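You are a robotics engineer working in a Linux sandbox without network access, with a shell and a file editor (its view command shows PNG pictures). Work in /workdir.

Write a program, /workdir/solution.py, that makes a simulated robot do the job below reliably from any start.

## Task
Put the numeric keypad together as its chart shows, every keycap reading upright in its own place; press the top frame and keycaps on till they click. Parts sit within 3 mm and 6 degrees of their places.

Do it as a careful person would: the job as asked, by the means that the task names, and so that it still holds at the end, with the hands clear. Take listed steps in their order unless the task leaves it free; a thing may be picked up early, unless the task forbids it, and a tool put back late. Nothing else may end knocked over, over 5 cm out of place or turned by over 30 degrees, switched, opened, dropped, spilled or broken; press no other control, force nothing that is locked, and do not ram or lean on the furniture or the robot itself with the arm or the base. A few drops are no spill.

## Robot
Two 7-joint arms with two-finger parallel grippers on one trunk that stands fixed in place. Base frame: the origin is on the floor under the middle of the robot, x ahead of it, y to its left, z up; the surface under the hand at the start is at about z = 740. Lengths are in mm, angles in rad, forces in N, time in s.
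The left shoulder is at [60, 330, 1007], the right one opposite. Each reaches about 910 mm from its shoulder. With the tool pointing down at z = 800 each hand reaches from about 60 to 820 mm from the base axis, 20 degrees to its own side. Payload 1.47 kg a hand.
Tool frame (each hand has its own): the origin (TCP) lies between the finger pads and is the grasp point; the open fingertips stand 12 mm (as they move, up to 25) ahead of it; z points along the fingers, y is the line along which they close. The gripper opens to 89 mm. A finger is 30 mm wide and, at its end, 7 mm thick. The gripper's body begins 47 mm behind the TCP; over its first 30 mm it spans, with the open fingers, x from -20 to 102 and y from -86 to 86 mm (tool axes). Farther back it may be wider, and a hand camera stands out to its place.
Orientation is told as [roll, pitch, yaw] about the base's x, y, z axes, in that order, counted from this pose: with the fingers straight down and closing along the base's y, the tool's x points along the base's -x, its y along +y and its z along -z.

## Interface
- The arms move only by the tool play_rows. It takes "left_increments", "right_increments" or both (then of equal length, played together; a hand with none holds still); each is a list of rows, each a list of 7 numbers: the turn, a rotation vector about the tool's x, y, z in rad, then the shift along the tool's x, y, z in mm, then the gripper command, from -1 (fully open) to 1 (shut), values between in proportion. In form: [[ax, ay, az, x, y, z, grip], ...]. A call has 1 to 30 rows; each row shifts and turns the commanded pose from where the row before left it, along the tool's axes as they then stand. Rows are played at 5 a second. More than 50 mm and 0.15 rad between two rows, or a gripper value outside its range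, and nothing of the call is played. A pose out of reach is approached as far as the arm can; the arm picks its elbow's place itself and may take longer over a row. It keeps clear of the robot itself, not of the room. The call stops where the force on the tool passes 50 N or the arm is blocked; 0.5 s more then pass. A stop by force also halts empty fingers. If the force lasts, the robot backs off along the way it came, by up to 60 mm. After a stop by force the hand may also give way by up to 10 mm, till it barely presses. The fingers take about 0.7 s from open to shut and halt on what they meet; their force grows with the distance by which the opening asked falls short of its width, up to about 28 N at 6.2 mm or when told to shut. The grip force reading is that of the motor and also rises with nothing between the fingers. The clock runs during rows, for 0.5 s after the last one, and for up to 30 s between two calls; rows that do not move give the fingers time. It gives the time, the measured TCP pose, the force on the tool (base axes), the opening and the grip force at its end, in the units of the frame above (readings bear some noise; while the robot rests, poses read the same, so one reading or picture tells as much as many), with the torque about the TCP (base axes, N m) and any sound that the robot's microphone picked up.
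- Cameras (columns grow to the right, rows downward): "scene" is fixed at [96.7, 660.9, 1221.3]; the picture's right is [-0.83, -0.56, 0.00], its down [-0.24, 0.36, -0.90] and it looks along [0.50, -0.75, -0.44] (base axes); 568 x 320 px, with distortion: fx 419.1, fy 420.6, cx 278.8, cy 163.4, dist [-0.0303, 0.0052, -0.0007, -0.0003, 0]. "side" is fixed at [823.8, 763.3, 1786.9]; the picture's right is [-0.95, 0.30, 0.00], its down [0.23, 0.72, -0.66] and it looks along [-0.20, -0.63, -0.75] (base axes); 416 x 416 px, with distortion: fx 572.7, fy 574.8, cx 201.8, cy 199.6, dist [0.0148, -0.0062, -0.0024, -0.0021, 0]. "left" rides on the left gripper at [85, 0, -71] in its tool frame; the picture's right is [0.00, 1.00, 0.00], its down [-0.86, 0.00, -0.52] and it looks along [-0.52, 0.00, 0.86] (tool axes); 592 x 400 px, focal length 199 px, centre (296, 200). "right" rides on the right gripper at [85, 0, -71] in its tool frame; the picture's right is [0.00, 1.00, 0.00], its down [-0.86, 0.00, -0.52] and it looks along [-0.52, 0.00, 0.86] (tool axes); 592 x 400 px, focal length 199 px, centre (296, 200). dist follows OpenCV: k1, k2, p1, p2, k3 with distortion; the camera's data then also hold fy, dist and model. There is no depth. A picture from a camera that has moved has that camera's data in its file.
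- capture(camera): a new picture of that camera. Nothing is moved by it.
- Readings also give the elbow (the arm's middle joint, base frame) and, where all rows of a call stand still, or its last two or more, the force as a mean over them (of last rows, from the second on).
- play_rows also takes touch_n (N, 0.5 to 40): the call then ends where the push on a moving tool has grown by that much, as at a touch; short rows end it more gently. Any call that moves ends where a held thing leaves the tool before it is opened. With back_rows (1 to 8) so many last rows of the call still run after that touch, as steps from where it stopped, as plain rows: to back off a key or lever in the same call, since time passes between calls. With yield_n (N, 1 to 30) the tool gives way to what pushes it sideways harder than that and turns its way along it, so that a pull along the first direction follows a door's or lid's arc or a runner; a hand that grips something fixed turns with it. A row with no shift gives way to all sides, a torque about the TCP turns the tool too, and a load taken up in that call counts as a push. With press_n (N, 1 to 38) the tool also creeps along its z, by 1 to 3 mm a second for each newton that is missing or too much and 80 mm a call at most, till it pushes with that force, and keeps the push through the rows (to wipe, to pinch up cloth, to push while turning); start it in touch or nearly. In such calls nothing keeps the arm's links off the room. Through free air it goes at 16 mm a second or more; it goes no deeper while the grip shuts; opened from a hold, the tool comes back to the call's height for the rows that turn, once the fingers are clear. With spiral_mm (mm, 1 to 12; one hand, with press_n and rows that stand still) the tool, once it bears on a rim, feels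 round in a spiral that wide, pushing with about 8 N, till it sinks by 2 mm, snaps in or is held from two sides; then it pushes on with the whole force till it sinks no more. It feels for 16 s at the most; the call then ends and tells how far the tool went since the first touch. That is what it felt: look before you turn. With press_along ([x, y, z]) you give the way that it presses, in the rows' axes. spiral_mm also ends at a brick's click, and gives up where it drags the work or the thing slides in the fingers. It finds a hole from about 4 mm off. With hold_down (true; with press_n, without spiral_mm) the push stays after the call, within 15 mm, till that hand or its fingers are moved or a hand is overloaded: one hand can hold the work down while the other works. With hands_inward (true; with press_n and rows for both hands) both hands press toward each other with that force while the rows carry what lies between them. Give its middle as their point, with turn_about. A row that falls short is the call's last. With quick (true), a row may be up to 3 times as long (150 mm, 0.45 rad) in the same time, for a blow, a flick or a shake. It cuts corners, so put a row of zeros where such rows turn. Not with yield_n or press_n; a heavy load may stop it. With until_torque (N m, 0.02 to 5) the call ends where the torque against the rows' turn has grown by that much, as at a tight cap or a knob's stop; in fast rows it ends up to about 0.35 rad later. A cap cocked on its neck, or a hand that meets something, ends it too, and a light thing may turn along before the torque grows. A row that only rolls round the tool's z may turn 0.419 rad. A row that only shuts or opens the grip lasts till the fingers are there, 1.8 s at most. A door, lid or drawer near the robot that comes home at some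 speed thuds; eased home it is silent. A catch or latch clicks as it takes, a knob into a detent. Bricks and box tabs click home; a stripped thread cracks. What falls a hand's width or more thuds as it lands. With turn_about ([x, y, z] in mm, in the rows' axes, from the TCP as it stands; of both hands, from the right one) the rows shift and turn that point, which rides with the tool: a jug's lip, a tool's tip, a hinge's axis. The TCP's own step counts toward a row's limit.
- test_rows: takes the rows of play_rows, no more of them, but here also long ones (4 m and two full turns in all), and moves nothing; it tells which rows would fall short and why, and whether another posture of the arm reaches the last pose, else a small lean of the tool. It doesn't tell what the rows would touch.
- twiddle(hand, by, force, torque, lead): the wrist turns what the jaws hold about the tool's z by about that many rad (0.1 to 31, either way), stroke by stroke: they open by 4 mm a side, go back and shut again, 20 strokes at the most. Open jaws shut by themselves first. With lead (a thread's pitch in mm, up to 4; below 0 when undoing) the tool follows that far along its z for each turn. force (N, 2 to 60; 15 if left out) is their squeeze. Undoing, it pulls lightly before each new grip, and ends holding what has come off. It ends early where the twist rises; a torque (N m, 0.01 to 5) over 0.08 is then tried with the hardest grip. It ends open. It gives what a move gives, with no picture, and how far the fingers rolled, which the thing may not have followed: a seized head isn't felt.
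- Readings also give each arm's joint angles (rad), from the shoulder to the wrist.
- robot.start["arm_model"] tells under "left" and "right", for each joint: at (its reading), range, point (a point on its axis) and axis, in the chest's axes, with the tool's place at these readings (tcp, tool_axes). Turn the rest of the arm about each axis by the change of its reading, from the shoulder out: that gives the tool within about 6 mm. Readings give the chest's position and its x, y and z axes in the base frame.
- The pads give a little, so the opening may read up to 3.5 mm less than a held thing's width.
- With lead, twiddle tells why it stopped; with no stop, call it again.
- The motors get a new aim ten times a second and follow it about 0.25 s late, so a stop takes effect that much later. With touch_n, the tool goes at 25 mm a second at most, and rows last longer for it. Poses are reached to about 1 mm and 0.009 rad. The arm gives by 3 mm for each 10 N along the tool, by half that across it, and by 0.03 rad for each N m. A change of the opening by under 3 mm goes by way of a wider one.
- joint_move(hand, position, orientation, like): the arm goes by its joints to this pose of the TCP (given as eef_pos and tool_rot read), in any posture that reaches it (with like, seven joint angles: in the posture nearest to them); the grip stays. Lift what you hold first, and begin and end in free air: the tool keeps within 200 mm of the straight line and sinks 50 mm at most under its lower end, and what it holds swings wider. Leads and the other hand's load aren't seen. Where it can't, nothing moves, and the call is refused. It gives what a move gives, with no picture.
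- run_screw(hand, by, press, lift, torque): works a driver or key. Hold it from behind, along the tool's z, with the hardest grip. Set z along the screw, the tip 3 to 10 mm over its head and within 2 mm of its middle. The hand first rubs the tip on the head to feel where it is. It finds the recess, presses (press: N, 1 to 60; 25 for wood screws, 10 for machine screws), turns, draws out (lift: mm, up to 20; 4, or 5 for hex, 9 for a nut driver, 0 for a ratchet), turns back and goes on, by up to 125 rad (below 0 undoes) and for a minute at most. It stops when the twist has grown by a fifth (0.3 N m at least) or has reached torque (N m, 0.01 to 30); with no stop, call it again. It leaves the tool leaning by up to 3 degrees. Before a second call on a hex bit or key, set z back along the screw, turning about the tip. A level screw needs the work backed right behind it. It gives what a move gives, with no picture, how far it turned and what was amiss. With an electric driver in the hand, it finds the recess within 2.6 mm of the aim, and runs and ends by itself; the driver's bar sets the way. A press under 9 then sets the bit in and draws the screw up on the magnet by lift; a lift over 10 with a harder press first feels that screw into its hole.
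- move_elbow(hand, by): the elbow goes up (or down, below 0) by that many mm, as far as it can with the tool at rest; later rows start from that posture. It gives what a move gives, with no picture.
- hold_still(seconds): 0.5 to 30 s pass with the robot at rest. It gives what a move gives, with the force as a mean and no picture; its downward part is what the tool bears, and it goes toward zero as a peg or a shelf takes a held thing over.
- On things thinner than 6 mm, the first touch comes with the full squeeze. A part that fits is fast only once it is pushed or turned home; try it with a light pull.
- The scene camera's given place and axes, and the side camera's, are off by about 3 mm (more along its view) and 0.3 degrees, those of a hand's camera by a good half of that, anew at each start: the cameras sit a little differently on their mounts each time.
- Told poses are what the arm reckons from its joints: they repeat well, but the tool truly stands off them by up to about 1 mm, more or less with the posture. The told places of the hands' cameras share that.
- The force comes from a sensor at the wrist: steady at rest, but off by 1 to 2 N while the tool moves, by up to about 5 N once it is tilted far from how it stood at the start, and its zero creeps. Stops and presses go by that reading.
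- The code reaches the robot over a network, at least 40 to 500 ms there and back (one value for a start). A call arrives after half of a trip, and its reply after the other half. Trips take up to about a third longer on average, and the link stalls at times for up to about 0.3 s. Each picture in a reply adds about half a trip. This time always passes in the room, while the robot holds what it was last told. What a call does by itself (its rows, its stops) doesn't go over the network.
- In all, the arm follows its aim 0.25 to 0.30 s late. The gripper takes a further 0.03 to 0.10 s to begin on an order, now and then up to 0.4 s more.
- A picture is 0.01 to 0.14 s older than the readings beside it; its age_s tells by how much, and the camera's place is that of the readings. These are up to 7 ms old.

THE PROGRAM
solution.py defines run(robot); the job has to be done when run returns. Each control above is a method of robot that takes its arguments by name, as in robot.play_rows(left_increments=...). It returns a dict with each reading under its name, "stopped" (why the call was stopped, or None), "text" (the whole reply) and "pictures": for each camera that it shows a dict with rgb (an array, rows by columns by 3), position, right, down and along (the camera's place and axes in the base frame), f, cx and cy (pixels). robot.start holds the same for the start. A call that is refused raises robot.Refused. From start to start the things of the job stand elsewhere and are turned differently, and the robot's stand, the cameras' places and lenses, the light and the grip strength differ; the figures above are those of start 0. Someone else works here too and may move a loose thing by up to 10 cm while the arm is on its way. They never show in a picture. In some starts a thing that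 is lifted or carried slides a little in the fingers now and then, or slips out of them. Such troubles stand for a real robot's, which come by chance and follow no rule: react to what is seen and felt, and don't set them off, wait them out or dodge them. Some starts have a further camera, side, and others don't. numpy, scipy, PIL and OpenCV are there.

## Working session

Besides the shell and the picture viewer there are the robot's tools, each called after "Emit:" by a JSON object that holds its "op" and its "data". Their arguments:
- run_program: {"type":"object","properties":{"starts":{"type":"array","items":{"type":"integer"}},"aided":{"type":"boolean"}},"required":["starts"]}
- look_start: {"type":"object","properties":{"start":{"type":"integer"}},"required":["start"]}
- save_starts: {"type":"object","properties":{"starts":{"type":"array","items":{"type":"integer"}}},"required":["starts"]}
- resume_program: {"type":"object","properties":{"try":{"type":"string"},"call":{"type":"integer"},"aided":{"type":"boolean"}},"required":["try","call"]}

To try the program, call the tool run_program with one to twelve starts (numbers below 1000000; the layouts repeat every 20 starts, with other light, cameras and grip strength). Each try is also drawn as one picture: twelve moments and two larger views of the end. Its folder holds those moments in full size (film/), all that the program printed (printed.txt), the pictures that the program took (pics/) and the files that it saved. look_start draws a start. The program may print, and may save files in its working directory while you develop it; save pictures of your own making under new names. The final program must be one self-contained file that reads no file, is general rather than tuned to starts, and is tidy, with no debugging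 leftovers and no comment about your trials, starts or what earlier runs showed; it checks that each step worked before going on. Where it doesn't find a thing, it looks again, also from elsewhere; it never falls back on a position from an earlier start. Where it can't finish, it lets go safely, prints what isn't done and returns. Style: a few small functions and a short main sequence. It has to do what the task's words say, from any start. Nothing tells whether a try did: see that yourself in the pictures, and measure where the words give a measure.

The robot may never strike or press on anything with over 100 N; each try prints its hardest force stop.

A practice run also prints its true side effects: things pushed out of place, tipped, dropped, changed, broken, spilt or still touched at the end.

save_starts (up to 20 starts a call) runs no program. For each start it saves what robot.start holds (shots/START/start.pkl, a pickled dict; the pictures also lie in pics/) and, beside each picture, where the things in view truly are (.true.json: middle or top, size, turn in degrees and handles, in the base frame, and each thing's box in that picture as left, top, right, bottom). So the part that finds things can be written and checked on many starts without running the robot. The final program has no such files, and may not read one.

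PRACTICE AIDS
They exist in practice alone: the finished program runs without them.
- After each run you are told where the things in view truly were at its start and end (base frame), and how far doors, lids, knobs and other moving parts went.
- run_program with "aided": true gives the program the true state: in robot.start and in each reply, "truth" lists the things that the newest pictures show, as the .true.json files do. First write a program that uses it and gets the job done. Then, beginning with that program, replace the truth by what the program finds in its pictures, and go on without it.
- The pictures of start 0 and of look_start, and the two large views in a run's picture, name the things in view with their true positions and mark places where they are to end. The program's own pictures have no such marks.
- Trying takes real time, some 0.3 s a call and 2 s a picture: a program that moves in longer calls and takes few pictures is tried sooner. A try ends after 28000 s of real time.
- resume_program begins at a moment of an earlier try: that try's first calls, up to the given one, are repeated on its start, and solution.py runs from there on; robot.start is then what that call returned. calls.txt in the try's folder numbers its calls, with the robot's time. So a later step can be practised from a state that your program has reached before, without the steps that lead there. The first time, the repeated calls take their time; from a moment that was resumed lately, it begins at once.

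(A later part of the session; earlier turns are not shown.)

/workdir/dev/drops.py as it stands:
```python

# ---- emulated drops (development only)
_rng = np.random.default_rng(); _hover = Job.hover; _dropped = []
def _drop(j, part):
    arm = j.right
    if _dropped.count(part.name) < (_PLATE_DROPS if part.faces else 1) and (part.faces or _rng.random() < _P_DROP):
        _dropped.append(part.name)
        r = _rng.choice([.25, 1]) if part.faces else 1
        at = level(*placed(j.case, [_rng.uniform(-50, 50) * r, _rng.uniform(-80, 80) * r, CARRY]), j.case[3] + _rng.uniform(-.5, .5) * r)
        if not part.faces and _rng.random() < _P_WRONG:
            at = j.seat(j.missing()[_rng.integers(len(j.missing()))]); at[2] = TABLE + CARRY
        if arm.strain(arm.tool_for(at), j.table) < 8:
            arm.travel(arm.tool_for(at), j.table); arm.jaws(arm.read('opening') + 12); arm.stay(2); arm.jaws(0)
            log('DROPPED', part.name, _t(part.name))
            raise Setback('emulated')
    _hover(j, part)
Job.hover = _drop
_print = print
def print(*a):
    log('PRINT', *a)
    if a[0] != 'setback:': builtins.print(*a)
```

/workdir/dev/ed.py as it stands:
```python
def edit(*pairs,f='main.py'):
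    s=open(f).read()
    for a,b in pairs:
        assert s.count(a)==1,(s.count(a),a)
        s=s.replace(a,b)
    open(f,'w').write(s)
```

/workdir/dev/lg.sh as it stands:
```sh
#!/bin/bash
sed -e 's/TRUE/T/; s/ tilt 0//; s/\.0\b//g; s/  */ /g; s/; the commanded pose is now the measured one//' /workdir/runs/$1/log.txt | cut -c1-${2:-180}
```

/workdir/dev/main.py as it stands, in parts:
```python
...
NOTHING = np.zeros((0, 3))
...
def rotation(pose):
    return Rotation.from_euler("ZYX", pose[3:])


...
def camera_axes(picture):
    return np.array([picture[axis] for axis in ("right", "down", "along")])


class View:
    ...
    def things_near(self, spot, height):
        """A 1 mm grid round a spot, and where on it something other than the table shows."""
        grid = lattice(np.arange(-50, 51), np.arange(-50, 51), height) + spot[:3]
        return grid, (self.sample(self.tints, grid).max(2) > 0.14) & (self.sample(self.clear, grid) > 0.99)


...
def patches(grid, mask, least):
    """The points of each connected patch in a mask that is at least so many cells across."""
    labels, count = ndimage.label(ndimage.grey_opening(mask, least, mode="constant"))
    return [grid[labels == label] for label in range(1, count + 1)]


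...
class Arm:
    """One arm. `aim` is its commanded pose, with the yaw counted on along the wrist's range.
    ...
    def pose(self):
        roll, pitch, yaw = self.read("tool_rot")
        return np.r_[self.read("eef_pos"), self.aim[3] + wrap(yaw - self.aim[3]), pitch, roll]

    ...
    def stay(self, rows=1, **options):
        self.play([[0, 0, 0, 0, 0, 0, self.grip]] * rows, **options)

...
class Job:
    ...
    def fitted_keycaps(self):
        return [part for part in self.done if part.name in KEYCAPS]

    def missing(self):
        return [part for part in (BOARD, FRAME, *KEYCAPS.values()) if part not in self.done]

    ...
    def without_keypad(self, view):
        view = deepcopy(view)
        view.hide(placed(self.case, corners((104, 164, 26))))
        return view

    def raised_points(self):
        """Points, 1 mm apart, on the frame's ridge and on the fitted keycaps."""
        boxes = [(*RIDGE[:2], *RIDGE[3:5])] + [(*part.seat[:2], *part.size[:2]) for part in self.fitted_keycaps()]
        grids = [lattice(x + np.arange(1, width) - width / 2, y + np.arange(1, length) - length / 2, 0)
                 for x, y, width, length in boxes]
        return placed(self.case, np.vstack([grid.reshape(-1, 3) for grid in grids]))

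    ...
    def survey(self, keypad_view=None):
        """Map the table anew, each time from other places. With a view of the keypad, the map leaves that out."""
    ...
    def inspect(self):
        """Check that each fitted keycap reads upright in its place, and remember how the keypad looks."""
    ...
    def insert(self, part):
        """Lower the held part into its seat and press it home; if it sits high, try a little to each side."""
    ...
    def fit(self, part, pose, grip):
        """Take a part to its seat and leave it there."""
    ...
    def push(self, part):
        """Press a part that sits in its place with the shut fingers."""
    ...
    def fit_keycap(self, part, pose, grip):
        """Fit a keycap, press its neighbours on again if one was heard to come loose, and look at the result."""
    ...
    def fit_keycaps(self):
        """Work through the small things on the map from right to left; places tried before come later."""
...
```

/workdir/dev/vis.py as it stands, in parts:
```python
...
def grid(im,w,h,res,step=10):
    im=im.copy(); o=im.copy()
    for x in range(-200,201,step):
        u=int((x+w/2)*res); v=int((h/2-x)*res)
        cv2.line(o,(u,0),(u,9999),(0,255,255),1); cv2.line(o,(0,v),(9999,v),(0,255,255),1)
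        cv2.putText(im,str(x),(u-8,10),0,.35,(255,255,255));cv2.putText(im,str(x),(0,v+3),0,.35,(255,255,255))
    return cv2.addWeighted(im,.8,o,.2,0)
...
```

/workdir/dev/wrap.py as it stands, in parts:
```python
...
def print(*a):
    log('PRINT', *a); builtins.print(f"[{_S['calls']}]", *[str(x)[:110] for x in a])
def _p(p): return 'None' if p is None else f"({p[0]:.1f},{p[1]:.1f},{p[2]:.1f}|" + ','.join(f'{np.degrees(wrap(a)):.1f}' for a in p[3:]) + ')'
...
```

```bash
cd /workdir/dev; cat > /tmp/e.py <<'E'
import sys; sys.path.insert(0,'/workdir/dev')
from ed import edit
edit(
('''        grid, things = view.things_near(spot, 10)
        own = [patch for patch in patches(grid, things, 3) if np.linalg.norm((patch - spot)[:, :2], axis=1).min() < 5]
''','''        own = [patch for patch in patches(*self.without_keypad(view).things_near(spot, 10), 3)
               if np.linalg.norm((patch - spot)[:, :2], axis=1).min() < 5]
'''),
('''        obstacles = grid[things & (abs((grid - pose[:3]) @ rotation(pose).as_matrix()) > np.array(part.size) / 2 + 2).any(2)]
''','''        grid, things = view.things_near(spot, 10)
        beside = (abs((grid - pose[:3]) @ rotation(pose).as_matrix()) > np.array(part.size) / 2 + 2).any(2)
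        obstacles = grid[things & beside]
'''),
)
E
python3 /tmp/e.py; for r in ../runs/01[0-9]_*; do grep -m1 MOVED $r/log.txt 2>/dev/null | sed "s|^|$(basename $r) |; s/\.0//g" | cut -c1-150; done;  (cat main.py wrap.py drops.py; echo "_P_DROP, _PLATE_DROPS, _P_WRONG = .6, 0, .2") > ../solution.py; python3 -m py_compile ../solution.py
```

```text
011_start4 [215 308s] MOVED switch board [669, -406, 786] 119 -> [525, -351, 759] 99 9 hand (500,-342.7,804.6|-175.8,0.1,0.1)
014_start0 [383 601s] MOVED six keycap [503, 109, 786] -76 -> [546, 57, 749] -80 95 hand (533.8,36.8,811.2|-81.4,-0.1,0.4)
014_start17 [42 66s] MOVED switch board [600, -231, 786] -60 -> [573, -151, 758] -66 15 hand (572.7,-121.3,811.8|-154,0.1,-0.4)
014_start4 [180 258s] MOVED switch board [664, -405, 786] 118 -> [555, -354, 756] 96 7 hand (406.3,-292.6,812|156.8,0.3,-0.1)
014_start6 [177 267s] MOVED switch board [491, -295, 746] -89 -> [543, -300, 746] -89 0 hand (500.2,-295.6,802.5|-179.2,-0.1,0.4)
015_start0 [583 855s] MOVED three keycap [604, -401, 749] -8 -> [603, -401, 746] -8 0 hand (587.8,-398.9,771.9|172.9,51.6,0.2)
015_start4 [242 342s] MOVED seven keycap [753, -167, 785] -176 -> [684, -196, 746] 169 0 hand (551.8,-254.5,812.2|-139.3,0.1,0.4)
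016_start11 [468 771s] MOVED one keycap [408, -63, 746] 176 -> [408, -59, 750] 176 23 hand (407.9,-62.3,810.5|86.3,0.1,0.8)
016_start19 [169 234s] MOVED plus keycap [590, -191, 767] 10 -> [587, -192, 767] 9 0 hand (613.1,-186.3,792.7|101,-0.1,0.4)
016_start3 [60 89s] MOVED top frame [599, -588, 750] 151 -> [644, -636, 750] 150 0 hand (557.3,-574.3,813.7|171.4,-0.1,-0.2)
016_start9 [31 64s] MOVED switch board [514, -287, 746] -84 -> [444, -279, 746] -84 0 hand (526,-241.8,813.5|74.7,-0.1,-0.1)
017_start1 [44 70s] MOVED switch board [523, -133, 787] -177 -> [523, -134, 764] -177 0 hand (523.6,-143.3,803.2|93.1,-0.2,0)
017_start2 [43 71s] MOVED switch board [557, -157, 786] -89 -> [557, -157, 764] -88 0 hand (566.1,-155.1,802.4|-178.1,0.2,0.1)
017_start5 [42 77s] MOVED switch board [396, -147, 778] 41 -> [396, -145, 764] 41 0 hand (390.5,-140.1,803.8|-49.3,-0.1,0)
017_start7 [47 70s] MOVED switch board [554, -182, 786] 170 -> [553, -182, 764] 170 0 hand (552,-191.1,804.1|80.1,0.1,0)
019_start10 [72 116s] MOVED top frame [617, -144, 790] -81 -> [621, -143, 767] -83 10 hand (687.1,-133.1,815.7|-80.7,0.2,-0.3)
019_start12 [43 72s] MOVED switch board [641, -224, 786] -82 -> [641, -224, 764] -82 0 hand (650.5,-222.4,803.2|-172.3,0,-0.2)
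019_start13 [70 119s] MOVED top frame [403, -464, 790] 1 -> [434, -398, 750] -22 0 hand (549.1,-240.6,814.4|123.5,-0.1,0.4)
019_start15 [44 72s] MOVED switch board [580, -128, 787] -92 -> [581, -129, 762] -90 4 hand (589.1,-128.6,803.3|178.3,0,-0.2)
019_start18 [71 115s] MOVED switch board [424, -282, 785] 33 -> [425, -282, 764] 33 0 hand (420.1,-275.3,802.8|122.2,0.3,-0.1)
019_start8 [71 126s] MOVED top frame [563, -222, 790] -89 -> [565, -221, 773] -88 2 hand (633.5,-218.6,815.8|91.6,-0.1,0)
```

Emit:
{"op": "run_program", "data": {"starts": [13,15,18,2,5,7], "aided": true}}

```text
start 13: the program ran to its end; ended at 1308 s after 892 calls; force stops 0; side effects: none; picture: runs/022_start13/film.png
truly, at the start (base frame, mm): keypad case middle [572.0, -160.0, 749.0], turned -90.0 degrees; switch board middle [588.0, -303.0, 746.0], turned 88.0 degrees; top frame middle [402.0, -464.0, 750.0], turned 1.0 degrees; seven keycap middle [740.0, 188.0, 746.0], turned 24.0 degrees; eight keycap middle [728.0, -239.0, 746.0], turned -5.0 degrees; nine keycap middle [577.0, 143.0, 746.0], turned -9.0 degrees; four keycap middle [554.0, -23.0, 746.0], turned 155.0 degrees; five keycap middle [449.0, -46.0, 746.0], turned -40.0 degrees; six keycap middle [700.0, -164.0, 746.0], turned 21.0 degrees; one keycap middle [636.0, -56.0, 746.0], turned 7.0 degrees; two keycap middle [588.0, 29.0, 746.0], turned -69.0 degrees; three keycap middle [708.0, 44.0, 746.0], turned 36.0 degrees; zero keycap middle [635.0, 134.0, 746.0], turned 47.0 degrees; plus keycap middle [635.0, 0.0, 746.0], turned 84.0 degrees; equals keycap middle [514.0, 230.0, 746.0], turned 14.0 degrees; enter keycap middle [543.0, 51.0, 746.0], turned 99.0 degrees
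truly, at the end (base frame, mm): keypad case middle [573.0, -161.0, 749.0], turned -90.0 degrees; switch board middle [569.0, -161.0, 758.0], turned -90.0 degrees; top frame middle [573.0, -161.0, 765.0], turned -90.0 degrees; seven keycap middle [617.0, -135.0, 767.0], turned -89.0 degrees; eight keycap middle [617.0, -161.0, 767.0], turned -89.0 degrees; nine keycap middle [617.0, -187.0, 767.0], turned -90.0 degrees; four keycap middle [591.0, -135.0, 767.0], turned -89.0 degrees; five keycap middle [591.0, -161.0, 767.0], turned -90.0 degrees; six keycap middle [591.0, -187.0, 767.0], turned -89.0 degrees; one keycap middle [565.0, -136.0, 767.0], turned -90.0 degrees; two keycap middle [565.0, -162.0, 767.0], turned -90.0 degrees; three keycap middle [565.0, -188.0, 767.0], turned -90.0 degrees; zero keycap middle [539.0, -136.0, 767.0], turned -89.0 degrees; plus keycap middle [539.0, -162.0, 767.0], turned -89.0 degrees; equals keycap middle [539.0, -188.0, 767.0], turned -89.0 degrees; enter keycap middle [513.0, -162.0, 767.0], turned -90.0 degrees
the keypad is together

start 15: the program ran to its end; ended at 1352 s after 932 calls; force stops 0; side effects: none; picture: runs/022_start15/film.png
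truly, at the start (base frame, mm): keypad case middle [587.0, -119.0, 749.0], turned -89.0 degrees; switch board middle [544.0, -282.0, 746.0], turned -63.0 degrees; top frame middle [423.0, -509.0, 750.0], turned -32.0 degrees; seven keycap middle [715.0, -203.0, 746.0], turned 177.0 degrees; eight keycap middle [519.0, -33.0, 746.0], turned 165.0 degrees; nine keycap middle [559.0, 4.0, 746.0], turned 122.0 degrees; four keycap middle [641.0, 60.0, 746.0], turned -19.0 degrees; five keycap middle [441.0, 6.0, 746.0], turned -105.0 degrees; six keycap middle [420.0, -110.0, 746.0], turned 113.0 degrees; one keycap middle [754.0, 79.0, 746.0], turned 24.0 degrees; two keycap middle [495.0, 170.0, 746.0], turned 80.0 degrees; three keycap middle [697.0, -98.0, 746.0], turned -16.0 degrees; zero keycap middle [448.0, 58.0, 746.0], turned 116.0 degrees; plus keycap middle [674.0, 13.0, 746.0], turned 170.0 degrees; equals keycap middle [696.0, -243.0, 746.0], turned 3.0 degrees; enter keycap middle [708.0, 135.0, 746.0], turned -180.0 degrees
truly, at the end (base frame, mm): keypad case middle [585.0, -120.0, 749.0], turned -89.0 degrees; switch board middle [581.0, -120.0, 758.0], turned -89.0 degrees; top frame middle [585.0, -120.0, 765.0], turned -89.0 degrees; seven keycap middle [628.0, -93.0, 767.0], turned -89.0 degrees; eight keycap middle [629.0, -119.0, 767.0], turned -88.0 degrees; nine keycap middle [630.0, -145.0, 767.0], turned -89.0 degrees; four keycap middle [602.0, -94.0, 767.0], turned -88.0 degrees; five keycap middle [603.0, -120.0, 767.0], turned -88.0 degrees; six keycap middle [604.0, -146.0, 767.0], turned -89.0 degrees; one keycap middle [576.0, -94.0, 767.0], turned -89.0 degrees; two keycap middle [577.0, -120.0, 767.0], turned -89.0 degrees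; three keycap middle [578.0, -146.0, 767.0], turned -89.0 degrees; zero keycap middle [550.0, -95.0, 767.0], turned -89.0 degrees; plus keycap middle [551.0, -121.0, 767.0], turned -89.0 degrees; equals keycap middle [552.0, -147.0, 767.0], turned -89.0 degrees; enter keycap middle [525.0, -122.0, 767.0], turned -89.0 degrees
the keypad is together

start 18: the program ran to its end; ended at 1566 s after 1096 calls; force stops 0; side effects: none; picture: runs/022_start18/film.png
truly, at the start (base frame, mm): keypad case middle [463.0, -329.0, 749.0], turned 11.0 degrees; switch board middle [647.0, -394.0, 746.0], turned 124.0 degrees; top frame middle [498.0, -601.0, 750.0], turned -55.0 degrees; seven keycap middle [367.0, -47.0, 746.0], turned -173.0 degrees; eight keycap middle [621.0, 100.0, 746.0], turned 38.0 degrees; nine keycap middle [634.0, 142.0, 746.0], turned -13.0 degrees; four keycap middle [631.0, 52.0, 746.0], turned -79.0 degrees; five keycap middle [478.0, 41.0, 746.0], turned 135.0 degrees; six keycap middle [578.0, -262.0, 746.0], turned 35.0 degrees; one keycap middle [567.0, -105.0, 746.0], turned -83.0 degrees; two keycap middle [635.0, -28.0, 746.0], turned -59.0 degrees; three keycap middle [669.0, -126.0, 746.0], turned 142.0 degrees; zero keycap middle [437.0, 137.0, 746.0], turned 4.0 degrees; plus keycap middle [609.0, -136.0, 746.0], turned -41.0 degrees; equals keycap middle [782.0, 49.0, 746.0], turned 123.0 degrees; enter keycap middle [664.0, -209.0, 746.0], turned -144.0 degrees
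truly, at the end (base frame, mm): keypad case middle [452.0, -334.0, 749.0], turned 15.0 degrees; switch board middle [453.0, -338.0, 758.0], turned 15.0 degrees; top frame middle [452.0, -334.0, 765.0], turned 15.0 degrees; seven keycap middle [416.0, -299.0, 767.0], turned 15.0 degrees; eight keycap middle [441.0, -292.0, 767.0], turned 15.0 degrees; nine keycap middle [466.0, -285.0, 767.0], turned 15.0 degrees; four keycap middle [422.0, -324.0, 767.0], turned 15.0 degrees; five keycap middle [448.0, -317.0, 767.0], turned 15.0 degrees; six keycap middle [473.0, -311.0, 767.0], turned 14.0 degrees; one keycap middle [429.0, -349.0, 767.0], turned 14.0 degrees; two keycap middle [454.0, -342.0, 767.0], turned 15.0 degrees; three keycap middle [479.0, -336.0, 767.0], turned 15.0 degrees; zero keycap middle [436.0, -374.0, 767.0], turned 15.0 degrees; plus keycap middle [461.0, -367.0, 767.0], turned 14.0 degrees; equals keycap middle [486.0, -361.0, 767.0], turned 15.0 degrees; enter keycap middle [467.0, -393.0, 767.0], turned 15.0 degrees
the keypad is together

start 2: the program ran to its end; ended at 1474 s after 996 calls; force stops 0; side effects: none; picture: runs/022_start2/film.png
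truly, at the start (base frame, mm): keypad case middle [572.0, -160.0, 749.0], turned -90.0 degrees; switch board middle [476.0, -284.0, 746.0], turned -101.0 degrees; top frame middle [650.0, -355.0, 750.0], turned -14.0 degrees; seven keycap middle [401.0, -122.0, 746.0], turned -36.0 degrees; eight keycap middle [690.0, -99.0, 746.0], turned -79.0 degrees; nine keycap middle [731.0, 49.0, 746.0], turned -2.0 degrees; four keycap middle [642.0, -72.0, 746.0], turned 160.0 degrees; five keycap middle [671.0, 60.0, 746.0], turned -22.0 degrees; six keycap middle [432.0, -82.0, 746.0], turned -124.0 degrees; one keycap middle [604.0, 225.0, 746.0], turned 93.0 degrees; two keycap middle [572.0, 97.0, 746.0], turned -35.0 degrees; three keycap middle [629.0, 178.0, 746.0], turned 143.0 degrees; zero keycap middle [432.0, 71.0, 746.0], turned -100.0 degrees; plus keycap middle [524.0, -45.0, 746.0], turned -159.0 degrees; equals keycap middle [618.0, 50.0, 746.0], turned -23.0 degrees; enter keycap middle [581.0, 0.0, 746.0], turned -150.0 degrees
truly, at the end (base frame, mm): keypad case middle [572.0, -161.0, 749.0], turned -90.0 degrees; switch board middle [568.0, -161.0, 758.0], turned -90.0 degrees; top frame middle [572.0, -161.0, 765.0], turned -89.0 degrees; seven keycap middle [616.0, -135.0, 767.0], turned -90.0 degrees; eight keycap middle [616.0, -161.0, 767.0], turned -90.0 degrees; nine keycap middle [616.0, -187.0, 767.0], turned -89.0 degrees; four keycap middle [590.0, -135.0, 767.0], turned -90.0 degrees; five keycap middle [590.0, -161.0, 767.0], turned -90.0 degrees; six keycap middle [590.0, -187.0, 767.0], turned -89.0 degrees; one keycap middle [564.0, -135.0, 767.0], turned -89.0 degrees; two keycap middle [564.0, -161.0, 767.0], turned -90.0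 degrees; three keycap middle [564.0, -187.0, 767.0], turned -90.0 degrees; zero keycap middle [538.0, -136.0, 767.0], turned -90.0 degrees; plus keycap middle [538.0, -162.0, 767.0], turned -89.0 degrees; equals keycap middle [538.0, -188.0, 767.0], turned -90.0 degrees; enter keycap middle [512.0, -162.0, 767.0], turned -90.0 degrees
the keypad is together

start 5: the program ran to its end; ended at 2692 s after 1663 calls; force stops 0; side effects: none; picture: runs/022_start5/film.png
truly, at the start (base frame, mm): keypad case middle [407.0, -160.0, 749.0], turned 16.0 degrees; switch board middle [648.0, -240.0, 746.0], turned -161.0 degrees; top frame middle [538.0, -548.0, 750.0], turned -20.0 degrees; seven keycap middle [302.0, -23.0, 746.0], turned -60.0 degrees; eight keycap middle [537.0, -193.0, 746.0], turned -16.0 degrees; nine keycap middle [562.0, -22.0, 746.0], turned -145.0 degrees; four keycap middle [526.0, -421.0, 746.0], turned -54.0 degrees; five keycap middle [510.0, -46.0, 746.0], turned 1.0 degrees; six keycap middle [522.0, 77.0, 746.0], turned 175.0 degrees; one keycap middle [730.0, -42.0, 746.0], turned -32.0 degrees; two keycap middle [684.0, -37.0, 746.0], turned 1.0 degrees; three keycap middle [404.0, 111.0, 746.0], turned 179.0 degrees; zero keycap middle [598.0, 41.0, 746.0], turned 43.0 degrees; plus keycap middle [555.0, -127.0, 746.0], turned -18.0 degrees; equals keycap middle [528.0, -312.0, 746.0], turned 40.0 degrees; enter keycap middle [650.0, 139.0, 746.0], turned -175.0 degrees
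truly, at the end (base frame, mm): keypad case middle [402.0, -161.0, 749.0], turned 17.0 degrees; switch board middle [403.0, -165.0, 758.0], turned 17.0 degrees; top frame middle [402.0, -161.0, 765.0], turned 17.0 degrees; seven keycap middle [364.0, -126.0, 767.0], turned 17.0 degrees; eight keycap middle [434.0, -214.0, 760.0], turned -163.0 degrees; nine keycap middle [414.0, -111.0, 767.0], turned 17.0 degrees; four keycap middle [371.0, -151.0, 767.0], turned 17.0 degrees; five keycap middle [396.0, -144.0, 767.0], turned 17.0 degrees; six keycap middle [421.0, -136.0, 767.0], turned 17.0 degrees; one keycap middle [379.0, -176.0, 767.0], turned 16.0 degrees; two keycap middle [404.0, -169.0, 767.0], turned 17.0 degrees; three keycap middle [429.0, -161.0, 767.0], turned 16.0 degrees; zero keycap middle [386.0, -201.0, 767.0], turned 17.0 degrees; plus keycap middle [411.0, -194.0, 767.0], turned 17.0 degrees; equals keycap middle [436.0, -186.0, 767.0], turned 17.0 degrees; enter keycap middle [575.0, -294.0, 746.0], turned -41.0 degrees
not done: 8, ENTER

start 7: the program ran to its end; ended at 1088 s after 769 calls; force stops 0; side effects: none; picture: runs/022_start7/film.png
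truly, at the start (base frame, mm): keypad case middle [553.0, -128.0, 749.0], turned 178.0 degrees; switch board middle [477.0, -314.0, 746.0], turned -116.0 degrees; top frame middle [424.0, -510.0, 750.0], turned -36.0 degrees; seven keycap middle [676.0, -110.0, 746.0], turned -57.0 degrees; eight keycap middle [452.0, -102.0, 746.0], turned -71.0 degrees; nine keycap middle [540.0, 249.0, 746.0], turned 171.0 degrees; four keycap middle [660.0, 16.0, 746.0], turned 42.0 degrees; five keycap middle [599.0, 13.0, 746.0], turned 43.0 degrees; six keycap middle [577.0, 94.0, 746.0], turned -50.0 degrees; one keycap middle [620.0, 67.0, 746.0], turned -167.0 degrees; two keycap middle [466.0, -23.0, 746.0], turned 109.0 degrees; three keycap middle [442.0, 142.0, 746.0], turned -96.0 degrees; zero keycap middle [674.0, 67.0, 746.0], turned 122.0 degrees; plus keycap middle [695.0, 198.0, 746.0], turned 121.0 degrees; equals keycap middle [660.0, -298.0, 746.0], turned 16.0 degrees; enter keycap middle [444.0, 198.0, 746.0], turned 7.0 degrees
truly, at the end (base frame, mm): keypad case middle [551.0, -130.0, 749.0], turned 178.0 degrees; switch board middle [551.0, -126.0, 758.0], turned 178.0 degrees; top frame middle [551.0, -130.0, 765.0], turned 178.0 degrees; seven keycap middle [575.0, -175.0, 767.0], turned 177.0 degrees; eight keycap middle [549.0, -174.0, 767.0], turned 177.0 degrees; nine keycap middle [523.0, -173.0, 767.0], turned 178.0 degrees; four keycap middle [576.0, -149.0, 767.0], turned 178.0 degrees; five keycap middle [550.0, -148.0, 767.0], turned 177.0 degrees; six keycap middle [524.0, -147.0, 767.0], turned 178.0 degrees; one keycap middle [577.0, -123.0, 767.0], turned 178.0 degrees; two keycap middle [551.0, -122.0, 767.0], turned 177.0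 degrees; three keycap middle [525.0, -121.0, 767.0], turned 177.0 degrees; zero keycap middle [578.0, -97.0, 767.0], turned 178.0 degrees; plus keycap middle [552.0, -96.0, 767.0], turned 178.0 degrees; equals keycap middle [526.0, -95.0, 767.0], turned 178.0 degrees; enter keycap middle [553.0, -71.0, 768.0], turned 178.0 degrees
the keypad is together
```

```bash
cd /workdir/dev; grep -c DROPPED ../runs/022*/log.txt; grep -E "UNFLIP|fell short|blocked|pop|NOKEY" ../runs/022*/log.txt | cut -c9-160 | head -20; ./lg.sh 022_start7 170 | grep -A4 -E "insert ENTER|pushed ENTER|DROPPED ENTER"; echo;  ./lg.sh 022_start5 150 | grep -A14 -E "DROPPED 8" | head -30; cat ../runs/022*/log.txt | grep PRINT | cut -d' ' -f4- | sed 's/row [0-9]*//' | sort | uniq -c
```

```text
../runs/022_start13/log.txt:5
../runs/022_start15/log.txt:8
../runs/022_start18/log.txt:8
../runs/022_start2/log.txt:8
../runs/022_start5/log.txt:8
../runs/022_start7/log.txt:3
022_start13/log.txt:[874 1281s] NOKEYPAD 113
022_start18/log.txt:[1056 1514s] NOKEYPAD 145
022_start5/log.txt:[106 177s] PRINT setback: the hand fell short of its aim
022_start5/log.txt:[816 1368s] UNFLIP [ 2.12 -0.41 -1.86  1.74 -0.41  1.31 -1.22] [ 0.17 -0.05 -0.04  1.94 -0.    1.25  0.13] None
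022_start5/log.txt:[858 1443s] NOKEYPAD 112
022_start7/log.txt:[11 14s] UNFLIP [ 2.05 -0.04 -2.16  1.92 -0.04  1.2  -1.67] [ 0.18 -0.04 -0.05  1.94 -0.01  1.25  0.13] None
022_start7/log.txt:[82 147s] PRINT setback: the hand fell short of its aim
022_start7/log.txt:[565 816s] PRINT setback: the hand fell short of its aim
022_start7/log.txt:[664 950s]   call right {} (598.6,-69.9,792.6|-158.9,-0.3,-0.7) F [-0.3  4.4  0.9] [ 0.03 -0.06] op 22.8 21.8 None {'heard': 'pop'}
022_start7/log.txt:[728 1034s] NOKEYPAD 97
[501 722s] insert ENTER h=0.1 op 17.2 seat (553.9,-69.5,761|177.7,0,0) T [553, -69, 768] 178 tilt 1
[502 725s] call right {'press_n': 11, 'yield_n': 2} (554.8,-69.1,790.5|178.1,0.1,0) F [-1.9 -0.9 11.2] [0.08 0.01] op 17.2 21.9 None {'heard': 'snap'}
[508 730s] inplace 70 8 
[514 739s] read 71 [677.54 65.9 740. ] -> 0 (672.9,69,740|121.9,0,0) 0.974 T [674, 67, 746] 122
[521 750s] picked left 0 [ 0. 18. 0. 0. 0.] tool (672.9,69,811.1|121.9,0,0) op 16.8 22 T [674, 67, 786] 122

[239 401s] DROPPED 8 T [442, -213, 760] -160 tilt 180
[239 401s] PRINT setback: emulated
[245 410s] oblong 39 (440.8,-209.1,740|106.6,0,0) (18.000015258789062, 18.00002670288086)
[251 426s] PRINT setback: the fingers missed a stray keycap
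[257 434s] oblong 40 (441.2,-208.7,740|-73.4,0,0) (18.000019073486328, 19.000024795532227)
[263 450s] PRINT setback: the fingers missed a stray keycap
[269 458s] oblong 41 (440.9,-209.1,740|106.6,0,0) (18.000015258789062, 18.000024795532227)
[275 474s] PRINT setback: the fingers missed a stray keycap
[281 482s] oblong 42 (440.6,-209.4,740|106.6,0,0) (18.0000057220459, 19.000022888183594)
[287 499s] PRINT setback: the fingers missed a stray keycap
[293 506s] oblong 43 (439.9,-209.6,740|-73.6,0,0) (18.000011444091797, 21.000028610229492)
[299 523s] PRINT setback: the fingers missed a stray keycap
[308 537s] inplace 45 1 
[326 562s] survey 5 17
[329 566s] read 50 [ 554.21 -127.38 740. ] -> + (555,-126.4,740|-17.6,0,0) 0.995 T [555, -127, 746] -18
      1 not done: 8, ENTER
     12 setback: ENTER did not go home
     40 setback: emulated
      4 setback: stopped in  (right hand): the held thing left the tool; the commanded pose is now the measured one
      2 setback: the fingers met something beside a fallen keycap
      6 setback: the fingers missed a stray keycap
      3 setback: the hand fell short of its aim
      1 setback: the top frame is not where it seemed to be
      5 the keypad is together 
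```

```bash
cd /workdir/dev; ./lg.sh 022_start5 190 | awk -F'[][ ]' '$2>=92 && $2<=112'; sed -n '98,108p' ../runs/022_start5/calls.txt | tr '\n' ';'; echo; ./lg.sh 022_start7 190 | awk -F'[][ ]' '$2<=12 || $2>=74 && $2<=90 || $2>=555 && $2<=570|| $2>=655 && $2<=700'; sed -n '1,12p;76,83p;560,566p' ../runs/022_start7/calls.txt | tr '\n' ';'; grep -B3 "not where it seemed" ../runs/022*/log.txt | cut -c9-200
```

```text
[105 173s] survey 2 19
[106 177s] PRINT setback: the hand fell short of its aim
98 165.8 s play_rows;99 166.2 s capture;100 167.8 s play_rows;101 168.9 s play_rows;102 169.3 s capture;103 171.8 s play_rows;104 172.8 s play_rows;105 173.2 s capture;106 177.4 s play_rows;107 178.7 s play_rows;108 181.8 s play_rows;
[11 14s] UNFLIP [ 2.05 -0.04 -2.16 1.92 -0.04 1.2 -1.67] [ 0.18 -0.04 -0.05 1.94 -0.01 1.25 0.13] None
[81 137s] survey 2 20
[82 147s] PRINT setback: the hand fell short of its aim
[555 800s] picked left 9 [ 3. 18. 0. 0. 0.] tool (538.3,251.1,811.1|82.2,0,0) op 17.2 21.9 T [538, 250, 786] 173
[562 810s] set_down left (510,138,740|-158.1,0,0) [ 0.58 0.29 -0.18 2.15 0.08 0.7 -0.85]
[565 816s] PRINT setback: the hand fell short of its aim
[569 821s] read 74 [ 575.65 -174.47 761. ] -> + (577.4,-171,761|134.7,0,0) 0.760 T [493, 63, 746] 104
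[658 939s] read 87 [551.97 -95.31 761. ] -> + (553.4,-94,761|130.7,0,0) 0.761 T [590, -73, 769] 177
[658 939s] oblong 87 (589.6,-76.8,740|-91.8,0,0) (24.000009536743164, 24.000030517578125)
[664 950s] MOVED seven keycap [575, -173, 768] 177 -> [575, -176, 767] 177 0 hand (598.6,-69.9,792.6|-158.9,-0.3,-0.7)
[664 950s] call right {} (598.6,-69.9,792.6|-158.9,-0.3,-0.7) F [-0.3 4.4 0.9] [ 0.03 -0.06] op 22.8 21.8 None {'heard': 'pop'}
[665 952s] picked right a stray keycap [ 3.25 23.52 -10. 0. 0. ] tool (598.9,-73.3,830.8|-159.3,0,0) op 22.8 21.3 
[671 961s] set_down right (388,-34,740|-115.4,0,0) [ 1.11 0.19 -0.39 2.31 0.13 0.66 0.67]
[674 963s] inplace 88 10 
[691 984s] survey 8 8
[694 988s] read 93 [382.1 -36.56 740. ] -> + (388.5,-36.4,740|153.9,0,0) 0.996 T [388, -35, 746] 154
1 1.4 s move_elbow;2 2.3 s play_rows;3 5.3 s play_rows;4 8.4 s play_rows;5 9.2 s play_rows;6 9.3 s capture;7 10.3 s play_rows;8 11.5 s play_rows;9 13.1 s play_rows;10 14.4 s play_rows;11 17.7 s joint_move;12 21.5 s play_rows;76 132.8 s play_rows;77 134.4 s play_rows;78 134.4 s capture;79 136.5 s play_rows;80 137.2 s play_rows;81 137.3 s capture;82 147.0 s play_rows;83 148.2 s play_rows;560 807.7 s play_rows;561 809.1 s play_rows;562 809.9 s play_rows;563 811.3 s play_rows;564 812.8 s play_rows;565 815.8 s play_rows;566 817.6 s play_rows;022_start7/log.txt-[61 97s] MOVED top frame [424.0, -510.0, 750.0] -36.0 -> [442.0, -458.0, 750.0] -37.0 0 hand (423.6,-465.9,817.8|87.7,0.3,0.3)
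022_start7/log.txt-[63 98s] locate 12 top frame 2 (422.7,-511.6,740.0|-36.2,0.0,0.0) -> (410.6,-500.7,740.5|-37.5,-0.0,-0.2) 0.45  TRUE [442.0, -458.0, 750.0] -37.0 tilt 0
022_start7/log.txt-[63 98s] locate 12 top frame 68 (422.7,-511.6,750.0|-36.2,0.0,0.0) -> (416.7,-492.7,740.4|142.6,-0.1,0.0) 0.53  TRUE [442.0, -458.0, 750.0] -37.0 tilt 0
022_start7/log.txt:[63 98s] PRINT setback: the top frame is not where it seemed to be
```

```bash
cd /workdir/dev; (cat main.py wrap.py; cat <<'E'

def run(robot):
    a = Arm(robot, "right")
    builtins.print([l for l in robot.start["text"].split("\n") if not l.startswith(("left", "chest"))])
    for k in range(3):
        a.stay(); print(_p(a.pose()))
E
) > ../solution.py
```

```text
(no output)
```

Emit:
{"op": "resume_program", "data": {"try": "022_start7", "call": 82}}

```text
start 7: the program ran to its end; ended at 151 s after 3 calls; force stops 0; side effects: none; picture: runs/023_start7/film.png
truly, at the start (base frame, mm): keypad case middle [553.0, -128.0, 749.0], turned 178.0 degrees; switch board middle [477.0, -314.0, 746.0], turned -116.0 degrees; top frame middle [424.0, -510.0, 750.0], turned -36.0 degrees; seven keycap middle [676.0, -110.0, 746.0], turned -57.0 degrees; eight keycap middle [452.0, -102.0, 746.0], turned -71.0 degrees; nine keycap middle [540.0, 249.0, 746.0], turned 171.0 degrees; four keycap middle [660.0, 16.0, 746.0], turned 42.0 degrees; five keycap middle [599.0, 13.0, 746.0], turned 43.0 degrees; six keycap middle [577.0, 94.0, 746.0], turned -50.0 degrees; one keycap middle [620.0, 67.0, 746.0], turned -167.0 degrees; two keycap middle [466.0, -23.0, 746.0], turned 109.0 degrees; three keycap middle [442.0, 142.0, 746.0], turned -96.0 degrees; zero keycap middle [674.0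, 67.0, 746.0], turned 122.0 degrees; plus keycap middle [695.0, 198.0, 746.0], turned 121.0 degrees; equals keycap middle [660.0, -298.0, 746.0], turned 16.0 degrees; enter keycap middle [444.0, 198.0, 746.0], turned 7.0 degrees
truly, at the end (base frame, mm): keypad case middle [553.0, -128.0, 749.0], turned 178.0 degrees; switch board middle [554.0, -124.0, 758.0], turned 178.0 degrees; top frame middle [442.0, -458.0, 750.0], turned -37.0 degrees; seven keycap middle [676.0, -110.0, 746.0], turned -57.0 degrees; eight keycap middle [452.0, -102.0, 746.0], turned -71.0 degrees; nine keycap middle [540.0, 249.0, 746.0], turned 171.0 degrees; four keycap middle [660.0, 16.0, 746.0], turned 42.0 degrees; five keycap middle [599.0, 13.0, 746.0], turned 43.0 degrees; six keycap middle [577.0, 94.0, 746.0], turned -50.0 degrees; one keycap middle [620.0, 67.0, 746.0], turned -167.0 degrees; two keycap middle [466.0, -23.0, 746.0], turned 109.0 degrees; three keycap middle [442.0, 142.0, 746.0], turned -96.0 degrees; zero keycap middle [674.0, 67.0, 746.0], turned 122.0 degrees; plus keycap middle [695.0, 198.0, 746.0], turned 121.0 degrees; equals keycap middle [660.0, -298.0, 746.0], turned 16.0 degrees; enter keycap middle [444.0, 198.0, 746.0], turned 7.0 degrees
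['clock: 147.0', 'right_eef_pos: [440.8, -503.2, 819.1]', 'right_tool_rot: [-0.005, -0.009, -1.575]', 'right_ft_force: [-0.2, 0.1, -0.3]', 'right_torque: [-0.02, -0.05, -0.01]', 'right_opening: 26.8', 'right_grip_force: 0.3', 'right_joint angles: [0.271, 0.106, -0.689, 2.421, 0.096, 0.642, -2.061]', 'right_elbow: [138.1, -343.2, 1294.0]', "right joints allow a turn about the tool's z of: [5.76, -1.047]"]
[1] (440.2,-503.5,819.3|-90.2,-0.5,-0.3)
[2] (440.2,-503.4,819.3|-90.2,-0.5,-0.3)
[3] (440.2,-503.4,819.3|-90.2,-0.5,-0.3)
```

```bash
cd /workdir/dev; cat > /tmp/e.py <<'E'
import sys; sys.path.insert(0,'/workdir/dev')
from ed import edit
edit(
('[4, 4, 4, 0.05, 0.05, 0.05]','[12, 12, 12, 0.06, 0.06, 0.06]'),
('''        self.aim = np.r_[picture["position"] + np.median(self.camera_offsets, 0) @ camera_axes(picture), self.aim[3:]]
''','''        offset = np.median(self.camera_offsets, 0) @ camera_axes(picture)
        self.aim = np.r_[picture["position"] + offset, self.pose()[3:]]
'''),
('''        arm.sounds = ""
''','''        earlier = len(arm.sounds)
'''),
('''if "snap" in arm.sounds or not part.clicks''','''if "snap" in arm.sounds[earlier:] or not part.clicks'''),
('''    def fit_keycap(self, part, pose, grip):
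        """Fit a keycap, press its neighbours on again if one was heard to come loose, and look at the result."""
        self.fit(part, pose, grip)
        self.done.append(part)
        if "pop" in self.right.sounds:
            for other in self.fitted_keycaps():
                if np.linalg.norm(np.subtract(other.seat, part.seat)) < 40:
                    self.push(other)
        self.inspect()
''','''    def fit_keycap(self, part, pose, grip):
        self.fit(part, pose, grip)
        self.done.append(part)
        self.inspect()

    def press_again(self):
        """Press all keycaps on again if one was heard to come loose."""
        heard = self.right.sounds
        if "pop" in heard:
            for part in self.fitted_keycaps():
                self.push(part)
            self.inspect()
        self.right.sounds = self.right.sounds[len(heard):]
'''),
('''        self.survey(self.inspect())
        self.fit_keycaps()
''','''        self.survey(self.inspect())
        self.fit_keycaps()
        self.press_again()
'''),
('''    def uppermost(self):''','''    def undone(self):
        return [part.name for part in self.missing()] + ["a loose keycap"] * ("pop" in self.right.sounds)

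    def uppermost(self):'''),
('''    while job.missing() and''','''    while job.undone() and'''),
('''    print("not done:" if job.missing() else "the keypad is together", ", ".join(part.name for part in job.missing()))''',
 '''    print("not done: " + ", ".join(job.undone()) if job.undone() else "the keypad is together")'''),
('((25, self.raised_points()), (33, NOTHING))','((22.5, self.raised_points()), (33, NOTHING))'),
)
E
python3 /tmp/e.py; (cat main.py wrap.py drops.py; echo "_P_DROP, _PLATE_DROPS, _P_WRONG = .5, 1, .15") > ../solution.py; python3 -m py_compile ../solution.py; grep -h "picked right a stray\|stray" ../runs/0{19,22}*/log.txt | grep -o "op [0-9.]*" | sort | uniq -c | tr '\n' ' '; grep -h -B1 -A2 "picked right . \[.* [89]\. " ../runs/022*/log.txt | cut -c1-170 | head -20
```

```text
      1 op 11.9       2 op 12.0       1 op 12.4       1 op 16.6       1 op 16.8       1 op 17.1       2 op 17.2       5 op 17.3       5 op 17.5      16 op 17.6       2 op 17.7       1 op 17.9       4 op 18.0       1 op 18.3       1 op 18.4       3 op 18.5       1 op 18.9       1 op 19.9       1 op 22.8       1 op 24.0       1 op 24.8 
```

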